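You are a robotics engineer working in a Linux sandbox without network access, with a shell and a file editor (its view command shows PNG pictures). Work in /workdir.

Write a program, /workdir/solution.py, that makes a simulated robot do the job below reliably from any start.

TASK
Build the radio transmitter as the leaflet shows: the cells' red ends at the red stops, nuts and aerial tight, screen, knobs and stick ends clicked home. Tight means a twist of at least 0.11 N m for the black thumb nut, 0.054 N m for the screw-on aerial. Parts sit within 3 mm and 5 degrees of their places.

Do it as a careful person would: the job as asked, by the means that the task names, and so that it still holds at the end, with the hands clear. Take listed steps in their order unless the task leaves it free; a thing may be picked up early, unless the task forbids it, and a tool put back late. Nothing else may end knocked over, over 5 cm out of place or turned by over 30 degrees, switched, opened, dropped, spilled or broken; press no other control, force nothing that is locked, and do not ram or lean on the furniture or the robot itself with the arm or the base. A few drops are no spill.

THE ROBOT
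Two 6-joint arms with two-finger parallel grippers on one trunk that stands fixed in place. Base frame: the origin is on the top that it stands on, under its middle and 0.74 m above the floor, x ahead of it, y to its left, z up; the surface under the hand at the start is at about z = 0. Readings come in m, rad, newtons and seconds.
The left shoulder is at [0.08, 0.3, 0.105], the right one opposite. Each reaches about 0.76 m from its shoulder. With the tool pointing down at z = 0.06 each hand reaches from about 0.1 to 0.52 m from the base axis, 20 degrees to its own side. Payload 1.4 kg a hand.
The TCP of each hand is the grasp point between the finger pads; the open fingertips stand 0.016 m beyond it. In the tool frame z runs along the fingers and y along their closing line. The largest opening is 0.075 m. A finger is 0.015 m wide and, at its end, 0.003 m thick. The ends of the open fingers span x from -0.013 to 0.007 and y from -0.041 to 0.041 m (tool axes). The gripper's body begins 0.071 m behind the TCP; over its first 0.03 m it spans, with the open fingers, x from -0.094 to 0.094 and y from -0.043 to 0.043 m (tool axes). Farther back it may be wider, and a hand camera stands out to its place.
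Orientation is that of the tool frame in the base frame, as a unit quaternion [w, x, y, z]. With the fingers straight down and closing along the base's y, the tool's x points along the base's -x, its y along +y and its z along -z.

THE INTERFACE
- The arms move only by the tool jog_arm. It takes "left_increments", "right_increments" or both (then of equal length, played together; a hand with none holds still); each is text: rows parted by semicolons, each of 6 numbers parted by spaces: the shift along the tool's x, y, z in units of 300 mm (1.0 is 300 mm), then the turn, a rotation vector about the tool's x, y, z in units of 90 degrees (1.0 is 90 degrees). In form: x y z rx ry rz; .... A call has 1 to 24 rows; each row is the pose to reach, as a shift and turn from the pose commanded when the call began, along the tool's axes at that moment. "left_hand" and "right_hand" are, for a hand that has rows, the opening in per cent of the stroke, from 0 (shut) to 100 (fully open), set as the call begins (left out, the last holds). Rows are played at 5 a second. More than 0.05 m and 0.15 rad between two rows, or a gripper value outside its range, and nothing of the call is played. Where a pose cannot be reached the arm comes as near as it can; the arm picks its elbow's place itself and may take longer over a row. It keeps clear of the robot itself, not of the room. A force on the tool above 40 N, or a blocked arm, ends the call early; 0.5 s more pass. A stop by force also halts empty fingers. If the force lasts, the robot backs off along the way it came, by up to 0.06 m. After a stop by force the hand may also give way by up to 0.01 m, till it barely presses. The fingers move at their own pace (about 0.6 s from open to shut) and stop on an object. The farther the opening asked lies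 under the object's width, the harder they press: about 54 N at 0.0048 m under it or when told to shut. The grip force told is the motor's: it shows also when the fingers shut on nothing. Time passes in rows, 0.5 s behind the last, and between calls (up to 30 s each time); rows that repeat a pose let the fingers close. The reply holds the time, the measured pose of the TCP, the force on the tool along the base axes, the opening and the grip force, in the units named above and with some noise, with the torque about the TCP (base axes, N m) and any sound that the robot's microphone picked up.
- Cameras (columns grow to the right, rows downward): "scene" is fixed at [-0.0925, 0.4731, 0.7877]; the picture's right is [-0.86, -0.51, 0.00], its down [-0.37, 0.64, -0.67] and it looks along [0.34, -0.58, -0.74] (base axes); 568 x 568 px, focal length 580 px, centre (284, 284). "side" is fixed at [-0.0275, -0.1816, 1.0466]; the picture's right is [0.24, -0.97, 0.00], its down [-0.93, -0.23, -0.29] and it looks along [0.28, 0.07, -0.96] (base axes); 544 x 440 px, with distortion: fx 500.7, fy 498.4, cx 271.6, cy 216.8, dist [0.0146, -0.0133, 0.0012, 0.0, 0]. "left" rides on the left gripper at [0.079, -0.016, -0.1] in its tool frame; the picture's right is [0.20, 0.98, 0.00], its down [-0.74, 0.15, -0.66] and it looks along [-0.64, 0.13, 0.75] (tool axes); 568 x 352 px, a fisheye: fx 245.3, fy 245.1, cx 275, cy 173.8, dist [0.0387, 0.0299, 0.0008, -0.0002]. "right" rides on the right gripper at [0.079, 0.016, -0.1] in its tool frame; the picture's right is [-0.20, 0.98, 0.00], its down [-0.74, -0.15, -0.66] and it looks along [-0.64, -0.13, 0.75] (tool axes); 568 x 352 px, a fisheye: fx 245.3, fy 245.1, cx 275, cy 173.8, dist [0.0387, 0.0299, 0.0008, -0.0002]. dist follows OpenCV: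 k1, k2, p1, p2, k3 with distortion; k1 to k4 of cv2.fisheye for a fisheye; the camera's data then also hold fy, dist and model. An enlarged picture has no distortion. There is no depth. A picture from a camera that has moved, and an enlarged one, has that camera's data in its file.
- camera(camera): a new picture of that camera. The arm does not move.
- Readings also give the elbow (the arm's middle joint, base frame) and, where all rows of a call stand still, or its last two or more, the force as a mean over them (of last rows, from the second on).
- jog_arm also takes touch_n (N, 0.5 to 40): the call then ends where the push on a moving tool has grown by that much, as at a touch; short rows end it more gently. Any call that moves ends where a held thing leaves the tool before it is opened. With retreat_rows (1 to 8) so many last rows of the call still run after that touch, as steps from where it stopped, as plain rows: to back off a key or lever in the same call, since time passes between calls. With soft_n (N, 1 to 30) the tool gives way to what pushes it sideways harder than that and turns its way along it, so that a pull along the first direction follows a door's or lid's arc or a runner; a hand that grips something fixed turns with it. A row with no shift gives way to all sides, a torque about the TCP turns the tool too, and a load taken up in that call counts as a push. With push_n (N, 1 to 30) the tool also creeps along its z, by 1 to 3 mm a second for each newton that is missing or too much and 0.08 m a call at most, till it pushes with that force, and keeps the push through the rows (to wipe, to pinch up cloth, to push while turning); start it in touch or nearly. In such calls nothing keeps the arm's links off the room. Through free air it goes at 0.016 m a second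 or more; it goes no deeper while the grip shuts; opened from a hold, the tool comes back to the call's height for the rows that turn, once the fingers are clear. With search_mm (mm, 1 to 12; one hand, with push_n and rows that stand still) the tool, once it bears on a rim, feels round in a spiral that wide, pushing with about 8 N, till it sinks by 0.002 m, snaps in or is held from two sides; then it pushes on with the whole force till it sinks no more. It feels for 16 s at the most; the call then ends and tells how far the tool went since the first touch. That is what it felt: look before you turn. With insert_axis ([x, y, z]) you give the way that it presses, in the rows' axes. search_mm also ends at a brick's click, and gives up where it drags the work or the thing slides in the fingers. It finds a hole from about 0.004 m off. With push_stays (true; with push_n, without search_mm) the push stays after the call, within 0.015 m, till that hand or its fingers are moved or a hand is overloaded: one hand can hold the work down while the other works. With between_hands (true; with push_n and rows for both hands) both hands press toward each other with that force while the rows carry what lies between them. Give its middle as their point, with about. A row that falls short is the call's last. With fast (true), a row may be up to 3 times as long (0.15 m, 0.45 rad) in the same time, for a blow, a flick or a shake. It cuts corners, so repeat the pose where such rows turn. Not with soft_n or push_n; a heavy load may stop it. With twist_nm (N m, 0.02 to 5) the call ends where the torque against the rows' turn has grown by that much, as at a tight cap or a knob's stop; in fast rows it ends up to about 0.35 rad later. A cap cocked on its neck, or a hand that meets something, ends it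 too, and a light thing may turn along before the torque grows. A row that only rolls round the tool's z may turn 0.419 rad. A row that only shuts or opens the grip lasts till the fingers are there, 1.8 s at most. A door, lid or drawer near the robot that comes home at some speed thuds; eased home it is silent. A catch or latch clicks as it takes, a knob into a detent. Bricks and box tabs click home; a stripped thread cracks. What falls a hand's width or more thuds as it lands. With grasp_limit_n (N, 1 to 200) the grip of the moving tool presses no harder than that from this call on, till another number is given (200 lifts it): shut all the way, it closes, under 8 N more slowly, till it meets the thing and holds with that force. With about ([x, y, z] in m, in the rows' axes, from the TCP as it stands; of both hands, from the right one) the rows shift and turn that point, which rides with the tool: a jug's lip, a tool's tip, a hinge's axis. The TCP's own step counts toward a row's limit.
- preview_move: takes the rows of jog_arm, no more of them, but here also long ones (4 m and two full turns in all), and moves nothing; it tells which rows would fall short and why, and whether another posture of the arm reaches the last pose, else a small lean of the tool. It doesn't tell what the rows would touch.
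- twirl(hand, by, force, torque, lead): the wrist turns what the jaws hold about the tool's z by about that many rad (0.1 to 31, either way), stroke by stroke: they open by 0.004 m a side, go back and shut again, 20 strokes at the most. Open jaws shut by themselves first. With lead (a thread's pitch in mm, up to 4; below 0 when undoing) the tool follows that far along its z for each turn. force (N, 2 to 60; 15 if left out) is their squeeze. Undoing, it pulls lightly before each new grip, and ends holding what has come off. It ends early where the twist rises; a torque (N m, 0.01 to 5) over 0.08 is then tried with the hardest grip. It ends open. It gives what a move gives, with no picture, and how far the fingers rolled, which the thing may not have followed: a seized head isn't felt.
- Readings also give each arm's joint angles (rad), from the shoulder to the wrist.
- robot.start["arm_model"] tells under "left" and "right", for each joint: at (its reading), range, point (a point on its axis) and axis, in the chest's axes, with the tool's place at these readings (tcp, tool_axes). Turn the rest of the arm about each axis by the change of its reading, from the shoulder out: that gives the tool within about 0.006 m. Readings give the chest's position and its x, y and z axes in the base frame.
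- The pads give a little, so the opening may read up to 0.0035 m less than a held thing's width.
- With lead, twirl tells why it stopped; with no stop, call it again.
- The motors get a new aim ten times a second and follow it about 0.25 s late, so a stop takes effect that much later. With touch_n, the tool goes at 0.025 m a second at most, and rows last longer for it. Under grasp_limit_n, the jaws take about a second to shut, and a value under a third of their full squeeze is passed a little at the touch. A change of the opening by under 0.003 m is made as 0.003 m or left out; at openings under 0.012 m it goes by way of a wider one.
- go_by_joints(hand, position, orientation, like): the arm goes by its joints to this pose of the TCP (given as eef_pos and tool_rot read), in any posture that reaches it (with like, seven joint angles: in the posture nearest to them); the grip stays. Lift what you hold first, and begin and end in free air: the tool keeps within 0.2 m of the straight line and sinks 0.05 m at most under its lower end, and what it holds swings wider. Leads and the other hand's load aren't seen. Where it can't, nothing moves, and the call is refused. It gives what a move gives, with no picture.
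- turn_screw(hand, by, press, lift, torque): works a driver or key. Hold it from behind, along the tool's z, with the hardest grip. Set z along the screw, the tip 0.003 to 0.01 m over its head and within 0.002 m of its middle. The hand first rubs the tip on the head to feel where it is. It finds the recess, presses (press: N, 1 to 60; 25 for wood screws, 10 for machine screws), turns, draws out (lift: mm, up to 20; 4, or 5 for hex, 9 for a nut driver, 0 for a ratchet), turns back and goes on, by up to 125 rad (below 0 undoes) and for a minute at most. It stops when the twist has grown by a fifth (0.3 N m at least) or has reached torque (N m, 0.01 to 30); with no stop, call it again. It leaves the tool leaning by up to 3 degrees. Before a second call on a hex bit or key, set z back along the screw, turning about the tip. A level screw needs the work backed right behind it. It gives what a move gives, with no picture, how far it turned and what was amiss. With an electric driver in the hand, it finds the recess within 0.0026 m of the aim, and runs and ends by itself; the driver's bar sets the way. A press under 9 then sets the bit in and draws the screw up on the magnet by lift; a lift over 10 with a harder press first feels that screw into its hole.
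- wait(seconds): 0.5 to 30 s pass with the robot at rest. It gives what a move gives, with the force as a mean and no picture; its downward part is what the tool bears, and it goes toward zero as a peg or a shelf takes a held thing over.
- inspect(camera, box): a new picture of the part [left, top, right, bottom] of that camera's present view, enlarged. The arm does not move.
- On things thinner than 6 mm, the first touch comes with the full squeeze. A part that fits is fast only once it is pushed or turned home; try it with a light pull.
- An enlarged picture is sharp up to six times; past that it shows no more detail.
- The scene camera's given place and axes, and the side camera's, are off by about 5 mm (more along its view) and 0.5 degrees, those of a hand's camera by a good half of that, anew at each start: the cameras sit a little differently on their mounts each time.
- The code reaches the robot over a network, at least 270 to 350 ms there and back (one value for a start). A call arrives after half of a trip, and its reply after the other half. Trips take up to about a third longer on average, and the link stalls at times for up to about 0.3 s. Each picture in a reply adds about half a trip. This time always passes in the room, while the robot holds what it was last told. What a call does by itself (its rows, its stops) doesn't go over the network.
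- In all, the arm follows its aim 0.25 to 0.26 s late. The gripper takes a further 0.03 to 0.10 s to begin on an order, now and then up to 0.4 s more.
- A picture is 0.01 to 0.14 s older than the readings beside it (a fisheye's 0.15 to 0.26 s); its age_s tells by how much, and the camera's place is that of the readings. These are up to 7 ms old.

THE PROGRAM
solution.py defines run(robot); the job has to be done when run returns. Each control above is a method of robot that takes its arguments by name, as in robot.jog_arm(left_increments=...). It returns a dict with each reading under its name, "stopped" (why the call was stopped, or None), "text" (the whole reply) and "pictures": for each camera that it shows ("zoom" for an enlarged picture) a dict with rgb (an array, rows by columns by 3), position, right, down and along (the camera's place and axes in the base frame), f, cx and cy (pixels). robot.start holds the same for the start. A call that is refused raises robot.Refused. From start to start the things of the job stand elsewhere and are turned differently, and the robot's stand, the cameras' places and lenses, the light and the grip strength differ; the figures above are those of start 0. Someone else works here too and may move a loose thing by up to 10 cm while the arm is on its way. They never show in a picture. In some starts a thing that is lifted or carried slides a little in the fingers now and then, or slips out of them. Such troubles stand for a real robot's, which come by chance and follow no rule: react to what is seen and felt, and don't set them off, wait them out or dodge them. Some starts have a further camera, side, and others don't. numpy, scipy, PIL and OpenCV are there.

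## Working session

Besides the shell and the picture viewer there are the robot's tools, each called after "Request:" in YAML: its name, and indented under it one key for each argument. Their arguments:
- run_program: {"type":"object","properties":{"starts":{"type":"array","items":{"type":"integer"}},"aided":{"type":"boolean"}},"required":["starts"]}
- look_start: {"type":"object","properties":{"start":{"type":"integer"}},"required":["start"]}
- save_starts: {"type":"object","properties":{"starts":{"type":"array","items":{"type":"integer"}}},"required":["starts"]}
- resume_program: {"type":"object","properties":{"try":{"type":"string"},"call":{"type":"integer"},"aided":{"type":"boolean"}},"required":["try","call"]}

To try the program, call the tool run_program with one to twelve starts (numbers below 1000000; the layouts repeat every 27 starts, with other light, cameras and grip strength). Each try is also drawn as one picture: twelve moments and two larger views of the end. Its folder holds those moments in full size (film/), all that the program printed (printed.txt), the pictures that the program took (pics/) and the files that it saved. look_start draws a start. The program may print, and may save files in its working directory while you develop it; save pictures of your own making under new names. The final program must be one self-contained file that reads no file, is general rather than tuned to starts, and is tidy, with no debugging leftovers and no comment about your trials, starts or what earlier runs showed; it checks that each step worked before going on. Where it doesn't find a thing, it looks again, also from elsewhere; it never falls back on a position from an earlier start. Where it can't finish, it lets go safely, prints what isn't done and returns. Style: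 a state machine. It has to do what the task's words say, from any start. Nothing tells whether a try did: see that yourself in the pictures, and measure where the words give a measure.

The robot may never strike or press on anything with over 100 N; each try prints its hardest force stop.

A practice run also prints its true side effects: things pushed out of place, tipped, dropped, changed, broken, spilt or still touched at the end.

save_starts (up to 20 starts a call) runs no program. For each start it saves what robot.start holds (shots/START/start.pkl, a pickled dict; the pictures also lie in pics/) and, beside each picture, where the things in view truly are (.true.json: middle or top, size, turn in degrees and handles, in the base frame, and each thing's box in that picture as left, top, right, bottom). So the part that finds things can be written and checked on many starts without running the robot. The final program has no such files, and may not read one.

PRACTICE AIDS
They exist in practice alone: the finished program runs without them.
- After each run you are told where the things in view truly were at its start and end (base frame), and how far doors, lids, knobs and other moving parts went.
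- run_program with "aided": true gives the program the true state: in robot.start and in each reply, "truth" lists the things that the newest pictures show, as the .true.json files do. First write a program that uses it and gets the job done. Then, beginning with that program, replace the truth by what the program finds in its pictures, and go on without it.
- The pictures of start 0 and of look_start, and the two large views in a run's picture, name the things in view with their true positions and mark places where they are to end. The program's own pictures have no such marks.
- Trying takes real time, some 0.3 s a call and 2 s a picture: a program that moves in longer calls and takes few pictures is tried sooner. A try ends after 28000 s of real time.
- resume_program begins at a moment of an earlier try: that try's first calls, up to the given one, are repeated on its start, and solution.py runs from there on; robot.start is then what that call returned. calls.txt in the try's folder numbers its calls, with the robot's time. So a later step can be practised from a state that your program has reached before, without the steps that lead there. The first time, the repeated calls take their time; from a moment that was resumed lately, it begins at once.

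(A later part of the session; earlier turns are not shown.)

```bash
cd /workdir; cat > tools/pt.py <<'EOF'
"""pt.py run first last word : truth of matching things in saved pictures"""
import sys,pickle,glob
run,a,b,word=sys.argv[1],int(sys.argv[2]),int(sys.argv[3]),sys.argv[4].split(',')
for n in range(a,b+1):
    try: p=pickle.load(open(f'/workdir/runs/{run}/fits/{n:03d}.pkl','rb'))
    except FileNotFoundError: continue
    print(n,p['state'][0],*[(t['name'][-9:],t.get('centre'),t.get('yaw')) for t in p['truth'] or [] if any(w in t['name'] for w in word) and t['centre'][2]>float(sys.argv[5])])
EOF
cat > tools/mo.py <<'EOF'
"""mo.py run n n n ... : montage of overlays"""
import sys,cv2,numpy as np
ims=[]
for a in sys.argv[2:]:
    run=sys.argv[1]
    if ':' in a: run,a=a.split(':')
    im=cv2.imread(f'/workdir/runs/{run}/fits/{int(a):03d}.jpg');cv2.putText(im,a,(4,16),0,.6,(0,255,255),2);ims.append(im)
c=3 if len(ims)!=4 else 2
while len(ims)%c and len(ims)>c: ims.append(0*ims[0])
cv2.imwrite('/workdir/view/m.jpg',np.vstack([np.hstack(ims[i:i+c]) for i in range(0,len(ims),c)]),[1,88])
EOF
awk '$1>=400 && $1<=470' runs/011_start15/log.txt | grep pic | cut -c1-140; python tools/pt.py 011_start15 112 135 nut,back 0.02; python - <<'EOF'
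import pickle
p=pickle.load(open('/workdir/runs/011_start15/fits/125.pkl','rb'))
print([t for t in p['truth'] if 'nut' in t['name']])
EOF
```

```text
 401  692.9  pic 106 locate face shell True 0.828 moved [-0.99 -0.03 -0.57  0.17 -0.14  0.23] z 16.3 tilt 0.42
 401  692.9  pic 106 load thumb nut True 0.618 off [-0.48  0.16  0.39 -0.13  0.81  0.08] 
 403  694.7  pic 107 locate face shell True 0.86 moved [-0.09  0.11 -0.28  0.05 -0.1  -0.08] z 16.0 tilt 0.52
 403  694.7  pic 107 load thumb nut True 0.656 off [-0.86 -0.04  1.07 -0.04  1.07 -0.01] SLID
 412  743.7  pic 108 locate face shell False 0.386 moved [0. 0. 0. 0. 0. 0.] z 16.0 tilt 0.52
 417  749.8  pic 109 locate face shell True 0.728 moved [-4.37  1.98  0.58 -0.23  0.13 -2.65] z 16.6 tilt 0.25
 419  754.4  pic 110 locate thumb nut True 0.708 moved [ 0.4   0.41 -0.84  0.11  0.06 -3.31] z -1.4 tilt 0.14
 424  762.3  pic 111 load thumb nut True 0.571 off [-0.65  0.17 -0.17 -0.14 -0.94  0.16] 
 426  766.8  pic 112 load thumb nut True 0.595 off [-0.61  0.18 -0.26 -0.06 -0.86  0.23] 
 432  775.4  pic 113 locate thumb nut True 0.735 moved [-0.32 -0.07 -0.42  0.02  0.02 -2.38] z -1.5 tilt 0.13
 435  782.8  pic 114 locate thumb nut True 0.688 moved [ 0.9   0.4   0.41 -0.02 -0.01  2.61] z -1.1 tilt 0.15
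 443  793.7  pic 115 load thumb nut True 0.558 off [ 0.63  0.23 -0.36 -0.1   1.02  0.07] 
 445  797.4  pic 116 locate face shell True 0.836 moved [ 1.85  0.09 -0.32 -0.15  0.11  0.05] z 16.3 tilt 0.07
 445  797.4  pic 116 load thumb nut True 0.647 off [ 0.55  0.23 -0.21 -0.05  1.09  0.  ] 
 447  799.1  pic 117 locate face shell True 0.863 moved [ 0.03 -0.01 -0.16 -0.12  0.04 -0.11] z 16.1 tilt 0.07
 447  799.1  pic 117 load thumb nut True 0.658 off [ 0.54  0.23 -0.25 -0.    1.05  0.02] 
 458  875.8  pic 118 locate face shell True 0.741 moved [ 0.04 -0.46  0.31  0.04 -0.16  0.04] z 16.4 tilt 0.17
 460  939.7  pic 119 locate face shell True 0.794 moved [-2.12  1.11  0.29 -0.08 -0.08  0.78] z 16.7 tilt 0.27
 462 1009.0  pic 120 locate face shell True 0.785 moved [-0.25  0.46  0.28  0.03 -0.12  0.17] z 17.0 tilt 0.38
 464 1076.6  pic 121 locate face shell True 0.808 moved [ 1.34  1.16  0.04  0.04 -0.01  0.74] z 17.0 tilt 0.37
 469 1083.0  pic 122 locate face shell True 0.849 moved [-0.31 -0.77  0.    0.   -0.01 -0.19] z 17.0 tilt 0.39
112 set_down ('ack shell', [0.183, 0.132, 0.026], 21.0) ('thumb nut', [0.115, 0.102, 0.054], 16.0) ('thumb nut', [0.174, -0.006, 0.03], 31.0)
113 set_down ('ack shell', [0.183, 0.132, 0.026], 21.0) ('thumb nut', [0.115, 0.102, 0.054], 16.0)
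114 approach ('ack shell', [0.183, 0.132, 0.026], 21.0) ('thumb nut', [0.115, 0.102, 0.054], 16.0)
115 grasp ('ack shell', [0.183, 0.132, 0.026], 21.0) ('thumb nut', [0.115, 0.102, 0.054], 16.0) ('thumb nut', [0.175, -0.008, 0.035], 31.0)
116 align ('ack shell', [0.183, 0.132, 0.026], 21.0) ('thumb nut', [0.115, 0.102, 0.054], 16.0) ('thumb nut', [0.253, 0.156, 0.083], 12.0)
117 align ('ack shell', [0.183, 0.132, 0.026], 21.0) ('thumb nut', [0.115, 0.102, 0.054], 16.0) ('thumb nut', [0.253, 0.156, 0.065], 12.0)
118 fasten ('ack shell', [0.183, 0.132, 0.026], 22.0) ('thumb nut', [0.115, 0.102, 0.054], 16.0) ('thumb nut', [0.253, 0.157, 0.054], 157.0)
119 fasten ('ack shell', [0.183, 0.133, 0.026], 22.0) ('thumb nut', [0.114, 0.102, 0.054], 17.0) ('thumb nut', [0.253, 0.158, 0.054], 179.0)
120 fasten ('ack shell', [0.182, 0.133, 0.026], 22.0) ('thumb nut', [0.114, 0.102, 0.054], 17.0) ('thumb nut', [0.252, 0.159, 0.053], -16.0)
121 fasten ('ack shell', [0.182, 0.134, 0.026], 23.0) ('thumb nut', [0.115, 0.102, 0.054], 18.0) ('thumb nut', [0.252, 0.16, 0.053], -172.0)
122 check ('ack shell', [0.182, 0.134, 0.026], 23.0) ('thumb nut', [0.115, 0.102, 0.054], 18.0) ('thumb nut', [0.252, 0.16, 0.053], -172.0)
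123 approach ('ack shell', [0.182, 0.134, 0.026], 23.0) ('thumb nut', [0.115, 0.102, 0.054], 18.0) ('thumb nut', [0.252, 0.16, 0.053], -172.0)
124 grasp ('ack shell', [0.182, 0.134, 0.026], 23.0) ('thumb nut', [0.115, 0.102, 0.054], 18.0) ('thumb nut', [0.252, 0.16, 0.053], -172.0)
125 set_down ('ack shell', [0.182, 0.134, 0.026], 23.0) ('thumb nut', [0.115, 0.102, 0.054], 18.0) ('thumb nut', [0.252, 0.16, 0.053], -172.0)
126 set_down ('ack shell', [0.182, 0.134, 0.026], 23.0) ('thumb nut', [0.115, 0.102, 0.054], 18.0) ('thumb nut', [0.252, 0.16, 0.053], -172.0)
127 approach ('ack shell', [0.182, 0.134, 0.026], 23.0) ('thumb nut', [0.115, 0.102, 0.054], 18.0) ('thumb nut', [0.252, 0.16, 0.053], -172.0)
128 grasp ('ack shell', [0.182, 0.134, 0.026], 23.0) ('thumb nut', [0.115, 0.102, 0.054], 18.0) ('thumb nut', [0.252, 0.16, 0.053], -172.0)
129 align ('ack shell', [0.182, 0.134, 0.026], 23.0) ('thumb nut', [0.115, 0.102, 0.054], 18.0) ('thumb nut', [0.252, 0.16, 0.053], -172.0)
130 align ('ack shell', [0.182, 0.134, 0.026], 23.0) ('thumb nut', [0.115, 0.102, 0.054], 18.0) ('thumb nut', [0.252, 0.16, 0.053], -172.0)
131 check ('ack shell', [0.182, 0.134, 0.026], 23.0) ('thumb nut', [0.115, 0.102, 0.054], 18.0) ('thumb nut', [0.252, 0.16, 0.053], -172.0)
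132 approach ('ack shell', [0.182, 0.134, 0.026], 23.0) ('thumb nut', [0.115, 0.102, 0.054], 18.0) ('thumb nut', [0.252, 0.16, 0.053], -172.0)
133 grasp ('ack shell', [0.182, 0.134, 0.026], 23.0) ('thumb nut', [0.115, 0.102, 0.054], 18.0) ('thumb nut', [0.252, 0.16, 0.053], -172.0)
134 set_down ('ack shell', [0.182, 0.134, 0.026], 23.0) ('thumb nut', [0.115, 0.102, 0.054], 18.0) ('thumb nut', [0.252, 0.16, 0.053], -172.0)
135 set_down ('ack shell', [0.182, 0.134, 0.026], 23.0) ('thumb nut', [0.115, 0.102, 0.054], 18.0) ('thumb nut', [0.252, 0.16, 0.053], -172.0)
[{'name': 'black thumb nut', 'centre': [0.115, 0.102, 0.054], 'size': [0.022, 0.022, 0.018], 'yaw': 18.0, 'tilt': 0, 'foot_top_z': [0.045, 0.063]}, {'name': 'black thumb nut', 'centre': [0.252, 0.16, 0.053], 'size': [0.022, 0.022, 0.018], 'yaw': -172.0, 'tilt': 0, 'foot_top_z': [0.044, 0.062]}]
```

```bash
cd /workdir; python tools/mo.py 011_start15 107 108 109 117 121 122
```

```text
(no output)
```

View /workdir/view/m.jpg

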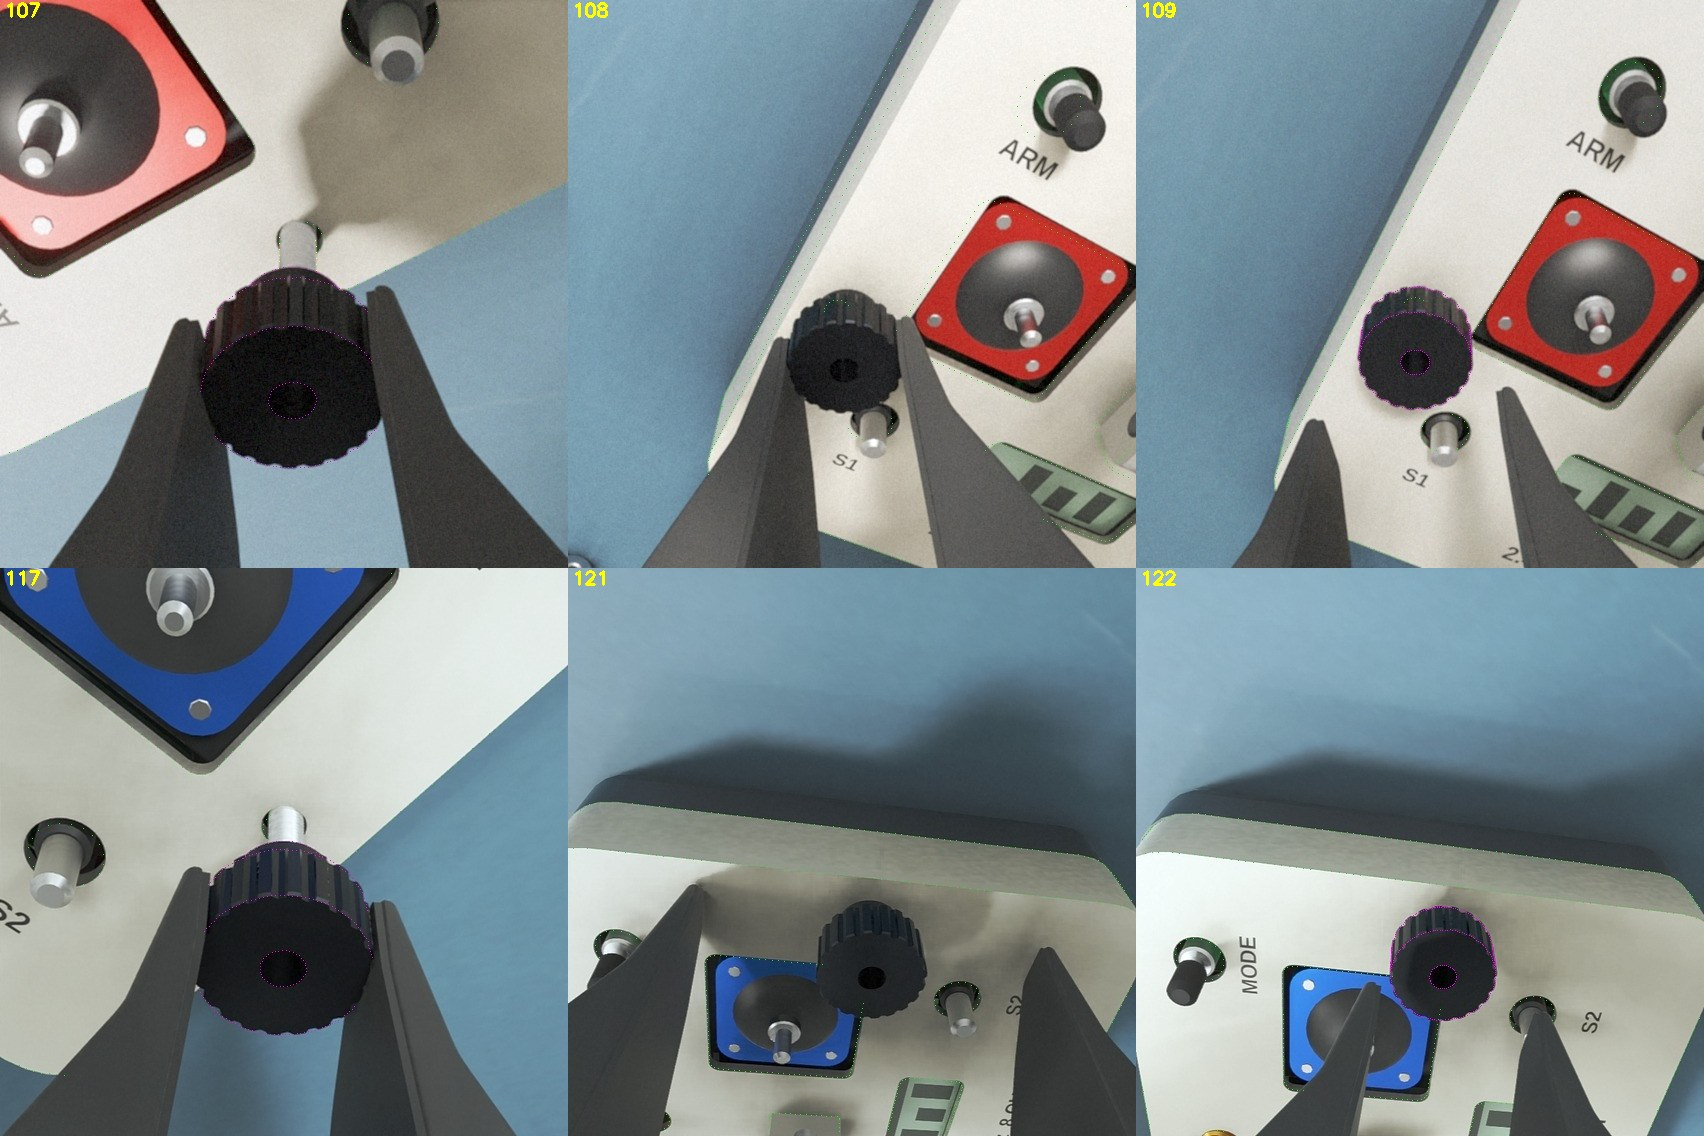

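```bash
cd /workdir; tail -n 32 runs/011_start15/log.txt | cut -c1-200 | head -14; echo ----14; awk '/== choose toggle/{f=1} f' runs/011_start14/log.txt | cut -c1-170 | head -48; echo ----10;  tail -n 16 runs/011_start10/log.txt | cut -c1-200; echo ---13; grep -E "find|sweep" runs/011_start13/log.txt | cut -c1-170 | head -30
```

```text
 618 1332.5  pic 157 locate stick end True 0.665 moved [-27.29  -1.52  -0.03   2.    -0.01 179.47] z 9.0 tilt 93.03
 618 1332.5 merit 0.738
 618 1332.5 == choose stick end real 1653 cpu 78
 618 1332.5 plan stick end [ 0.35 -0.29  0.01] 1 0.8s [('right', -90, 14, 28, 0.02, array([ 0.34, -0.29,  0.01])), ('right', -90, 14, 28, 0.09, array([ 0.27, -0.18,  0.01]))]
 618 1332.5 == approach stick end real 1654 cpu 78
 619 1337.1    jog_arm right {'right_hand': 36.66666666666667} F [0.3, -0.6, 1.5] T 0.0 op 0.028 0.2  
 619 1337.1    travel right 3 q [ 0.06  0.29  1.68  1.21  0.   -0.07] left [-1.11 -0.06 -0.39 -0.16  0.23  0.17]
 620 1337.1  pic 158 locate stick end True 0.696 moved [  27.73    2.26   -0.15   -0.44   -0.58 -179.76] z 8.8 tilt 92.71
 620 1337.1 merit 0.76
 620 1337.1 == choose stick end real 1659 cpu 79
 620 1337.1 plan stick end [ 0.36 -0.29  0.01] 1 1.1s [('right', 90, 14, 28, 0.02, array([ 0.37, -0.29,  0.01])), ('right', 90, 14, 28, 0.05, array([0.27, 0.04, 0.01]))]
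 620 1337.1 == approach stick end real 1660 cpu 80
 621 1340.7    jog_arm right {'right_hand': 36.66666666666667} F [1.4, 0.6, 0.8] T 0.0 op 0.028 0.1  
 621 1340.7    travel right 3 q [ 0.05  0.18  1.79  1.1  -0.   -0.08] left [-1.11 -0.21 -0.81 -0.01  0.08 -0.13]
----14
 192  341.0 == choose toggle real 391 cpu 33
 192  341.0 plan toggle [0.37 0.11 0.03] 3 0.0s [('left', 0, 16, 30, 0.06, array([0.37, 0.11, 0.  ])), ('left', 0, 16, 30, 0.03, array([0.12, 0.2 , 0.  ]))]
 192  341.0 == approach toggle real 391 cpu 33
 193  345.4    travel right 3 q [-0.1  -0.1   1.61  1.39 -0.    0.5 ] left [-0.05  0.27  1.1  -0.2   0.17  0.05]
 194  350.1    jog_arm left {'left_hand': 40.0} F [-0.7, 0.2, 1.0] T 0.0 op 0.029 0.0  
 194  350.1    travel left 2 q [-0.65  0.46  1.43  1.23  0.03  0.95] left [-0.04  0.29 -0.53  0.2  -0.07 -0.02]
 195  350.1  pic 59 locate toggle True 0.826 moved [-0.49 -0.64  1.52 -0.2  -0.21 -0.02] z 2.0 tilt 0.37
 195  350.1 merit 0.844
 195  350.1 == grasp toggle real 399 cpu 34
 196  352.4    glide [ -0.98  -0.79 -35.01] left [-0.37  0.5  -0.5  -0.08 -0.02 -0.14]
 197  354.0    glide [ -0.37   0.5  -14.5 ] left [ 0.26  0.41  1.31 -0.01 -0.26  0.18]
 198  355.0    glide [0.26 0.41 1.31] left [-0.07 -0.44 -1.13 -0.24 -0.08  0.04]
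 199  356.2    glide [-0.07 -0.44 -1.13] left [ 0.7   0.27  0.58 -0.   -0.15 -0.04]
 200  357.2    glide [0.7  0.27 0.58] left [-0.37 -0.26  0.59 -0.   -0.26 -0.18]
 201  359.3    jog_arm left {'left_hand': 0.0} F [0.5, -1.5, 0.3] T 0.02 op 0.015 49.6  
 202  360.9    glide [ 0.  0. 25.] left [ 0.38 -0.06  1.09 -0.08 -0.08  0.05]
 203  360.9  pic 60 load toggle True 0.837 off [ 0.14 -0.04 -0.55 -0.26 -0.31 -0.09] 
 203  360.9 == carry toggle real 411 cpu 34
 204  365.0    travel left 7 q [-1.22 -0.48  2.41  1.18  0.04  0.56] left [ 1.62  0.33 -0.48  0.52 -0.04 -0.18]
 204  365.0 == align toggle real 417 cpu 34
 205  365.0  pic 61 locate back shell True 0.719 moved [ 0.72  1.55 -0.18  0.17  0.03  0.11] z -0.2 tilt 0.06
 205  365.0  pic 61 load toggle True 0.843 off [ 0.24 -0.02 -0.43 -0.17 -0.02 -0.01] 
 205  365.0 miss [  1.96   1.69 -18.01   0.45  -0.01  -0.07]
 206  366.8    glide [ 1.96  1.69 -5.4 ] left [ 0.96  0.2   0.5  -0.3  -0.2   0.14]
 207  367.8    glide [  0.96   0.2  -12.11] left [ 0.27 -0.48  0.94 -0.34 -0.13  0.  ]
 208  368.8    glide [ 0.27 -0.48  0.94] left [ 0.32 -0.9   0.66 -0.36 -0.11  0.1 ]
 209  368.8  pic 62 locate back shell True 0.731 moved [ 0.26  0.05  0.12  0.04 -0.01  0.06] z -0.1 tilt 0.11
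 209  368.8  pic 62 load toggle True 0.834 off [ 0.22 -0.08 -0.47 -0.06 -0.11 -0.09] 
 209  368.8 miss [ 0.49 -0.95  0.78 -0.24 -0.26  0.08]
 210  370.7    glide [ 0.49 -0.95  0.78] left [ 0.05 -0.99  1.51 -0.7  -0.43  0.2 ]
 211  371.7    glide [ 0.05 -0.99  1.51] left [-0.59 -0.32  0.84 -0.57 -0.4   0.24]
 212  372.7    glide [-0.59 -0.32  0.84] left [-0.56 -0.4   0.84 -0.57 -0.4   0.25]
 213  373.7    glide [-0.56 -0.4   0.84] left [-0.56 -0.4   0.84 -0.57 -0.4   0.25]
 213  373.7 == insert toggle real 431 cpu 34
 214  375.1    glide [-0.56 -0.39 -5.  ] left [-0.63  0.64 -2.05 -0.15 -0.2   0.08]
 214  375.1 lowered 10.716
 215  376.8 pressed 9.659
 216  382.4 rubbed 9.669
 217  382.4  pic 63 locate back shell True 0.753 moved [-0.44  0.06  0.07  0.05  0.03 -0.03] z 0.0 tilt 0.16
 217  382.4  pic 63 load toggle True 0.825 off [ 0.12 -0.06 -0.42 -0.11 -0.27 -0.15] 
 217  382.4 seen [-0.44  0.22 -9.44 -0.85 -1.4   0.59]
 218  384.5    glide [-0.44  0.17  6.56] left [-1.2   0.37 -1.44 -0.49 -0.36 -0.01]
 218  384.5 == align toggle real 447 cpu 35
 219  384.5  pic 64 locate back shell True 0.731 moved [-0.2  -0.07 -0.    0.06 -0.01 -0.06] z 0.0 tilt 0.22
 219  384.5  pic 64 load toggle True 0.844 off [ 0.22 -0.12 -0.44 -0.05 -0.16 -0.08] 
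 219  384.5 miss [-1.32  0.26 -2.87 -0.54 -0.42 -0.02]
 220  386.2    glide [-1.32  0.26 -2.87] left [-0.96  0.75 -2.55 -0.36 -0.27 -0.01]
 221  387.2    glide [-0.96  0.75 -2.55] left [-0.29  0.46 -2.15 -0.09 -0.07  0.16]
----10
 433  697.7 == carry face shell real 798 cpu 52
 434  702.9    travel left 5 q [-0.71  0.42  1.42  1.32  0.01 -0.69] left [ 1.03  1.79  1.24  0.32 -0.16 -0.06]
 434  702.9 == align face shell real 804 cpu 52
 435  702.9  pic 100 locate back shell True 0.704 moved [  1.24 -35.44   0.02  -0.01   0.02   0.32] z 0.0 tilt 0.07
 435  702.9  pic 100 load face shell True 0.811 off [-1.1   0.08  0.16 -0.01 -0.03 -0.01] 
 435  702.9 miss [  1.88 -34.17 -16.27   0.34  -0.13   0.15]
 436  705.1    glide [  1.88 -34.17  -4.88] left [ 0.   -6.28 -0.12 -1.26 -0.2  -0.57]
 437  706.1    glide [  0.    -6.28 -11.51] left [ 4.17 -9.54 -5.93 -2.07 -1.1   0.33]
 437  706.1    take_aim left sag [ 0.13  0.05  0.19 -0.02 -0.05  0.16]
 439  708.2    glide [ 4.17 -9.54 -5.93] left [ 3.14 -7.51 -1.06 -1.95 -0.77 -0.24]
 439  708.2    take_aim left sag [ 0.14  0.06  0.16  0.02 -0.1   0.14]
 441  710.2    glide [ 3.14 -7.51 -1.06] left [ 2.84 -7.7  -0.77 -2.06 -0.54 -0.36]
 441  710.2    take_aim left sag [ 0.15  0.07  0.15  0.06 -0.15  0.11]
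 443  712.3    glide [ 2.84 -7.7  -0.77] left [ 2.75 -7.61 -0.47 -2.06 -0.54 -0.24]
 444  712.3  pic 101 locate back shell False 0.0 moved [0. 0. 0. 0. 0. 0.] z 0.0 tilt 0.07
 444  712.3 end real 825 cpu 52
---13
  10    7.2 find back shell 4 3.2s 0.59 [0.194, -0.137] z1.0 0.57 [0.174, -0.134] z1.0
  10    7.2 find face shell 4 0.0s
  16   21.4 sweep [3, 4, 5] wall -0.42
  16   21.4 find back shell 3 1.1s 0.87 [0.207, -0.164] z1.0
  16   21.4 find face shell 3 0.3s 0.90 [0.429, -0.077] z1.0
 102  197.3 sweep [22, 23, 24, 25, 26, 27, 28, 29, 30, 31, 32, 33, 34, 35, 36, 37, 38, 39, 40, 41, 42, 43, 44] wall -0.822
 102  197.3 find board 23 2.0s 0.82 [0.265, 0.118] z1.0 0.55 [0.547, -0.461] z1.0
 102  197.3 find red gimbal 23 0.4s
 102  197.3 find blue gimbal 23 4.7s 0.82 [0.477, 0.104] z1.0 0.76 [0.115, -0.006] z1.0 0.59 [0.452, -0.232] z1.0 0.59 [0.257, 0.526] z1.0
 102  197.3 find module 23 0.7s 0.89 [0.377, -0.213] z1.0 0.50 [0.255, 0.529] z1.0
 102  197.3 find cell 23 0.6s 0.96 [0.331, -0.462] z0.0 0.88 [0.237, -0.313] z-0.1 0.59 [0.51, -0.441] z-0.0 0.52 [0.238, -0.595] z0.1
 102  197.3 find screen 23 3.5s 0.86 [0.457, -0.226] z1.0 0.58 [0.255, 0.526] z1.0
 102  197.3 find toggle 23 0.2s 0.85 [0.495, -0.427] z1.0 0.83 [0.247, -0.576] z1.0
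 102  197.3 find knob 23 0.1s 0.85 [0.363, -0.38] z1.0 0.84 [0.332, -0.315] z1.0
 102  197.3 find aerial 23 2.1s 0.86 [0.432, -0.591] z-0.1 0.67 [0.257, 0.53] z-0.1
 102  197.3 find cell tray 23 0.5s 0.69 [0.246, -0.343] z1.0 0.59 [0.241, -0.354] z1.0
 102  197.3 find thumb nut 23 0.8s 0.91 [0.421, -0.534] z1.0 0.90 [0.262, -0.633] z1.0 0.65 [0.254, 0.529] z1.0 0.65 [0.25, -0.195] z1.0
 102  197.3 find stick end 23 4.2s 0.91 [0.162, -0.516] z-0.0 0.86 [0.076, -0.536] z-0.1 0.69 [0.227, -0.374] z0.1 0.68 [0.268, 0.531] z-1.0
 128  273.3 sweep [45, 46, 47, 48, 49, 50, 51, 52, 53, 54, 55] wall -0.822
 128  273.3 find red gimbal 11 0.3s
 146  311.5 sweep [56, 57, 58, 59, 60, 61, 62, 63] wall -0.822
 146  311.5 find red gimbal 8 0.0s
 932 1194.3 sweep [79] wall -0.822
 932 1194.3 find red gimbal 1 0.4s
 932 1194.3 find cell 1 0.1s 0.99 [0.24, 0.036] z0.0
1050 1376.8 sweep [105] wall -0.822
1050 1376.8 find red gimbal 1 0.0s
1061 1393.2 sweep [106, 107, 108, 109, 110] wall -0.822
1061 1393.2 find red gimbal 5 0.3s
1122 1506.1 sweep [111, 112, 113, 114, 115, 116, 117, 118, 119, 120, 121, 122, 123, 124, 125, 126, 127, 128, 129, 130, 131, 132, 133, 134, 135, 136, 137, 138, 139] wall -
```

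```bash
cd /workdir && wc -l src/*.py && ls runs tools && cat tools/build.sh && nproc && free -g
```

```text
    91 src/a_head.py
   165 src/b_shapes.py
   236 src/c_parts.py
   157 src/d_vision.py
   118 src/dev.py
   201 src/e_arm.py
   112 src/f_world.py
   182 src/g_hand.py
   170 src/h_plan.py
   186 src/i_look.py
   195 src/j_find.py
   437 src/m_job.py
   142 src/z_dev.py
    17 src/zz_aid.py
  2409 total
runs:
003_start1
004_start1
004_start2
004_start3
005_start1
006_start1
006_start10
006_start6
006_start7
007_start0
007_start13
007_start3
007_start8
008_start0
008_start13
008_start14
008_start8
009_start0
009_start13
010_start0
011_start10
011_start13
011_start14
011_start15

tools:
armfit.py
armfit2.py
build.sh
cal0.py
ed.py
fake.py
fakeall.sh
findtest.py
fingerfit.py
fixedtest.py
layouts.py
lib.py
mo.py
mont.py
obs2.py
partfit.py
pt.py
rect.py
refit.py
refit2.py
servo_show.py
shellfit.py
shellfit2.py
shellfit3.py
tiles.py
#!/bin/bash
# build.sh [extra files]: final = src/[a-y]_*.py only
cd /workdir; cat src/[a-y]_*.py "$@" > solution.py; python -m py_compile solution.py && wc -l solution.py
2
               total        used        free      shared  buff/cache   available
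Mem:               3           0           3           0           0           3
Swap:              0           0           0
```

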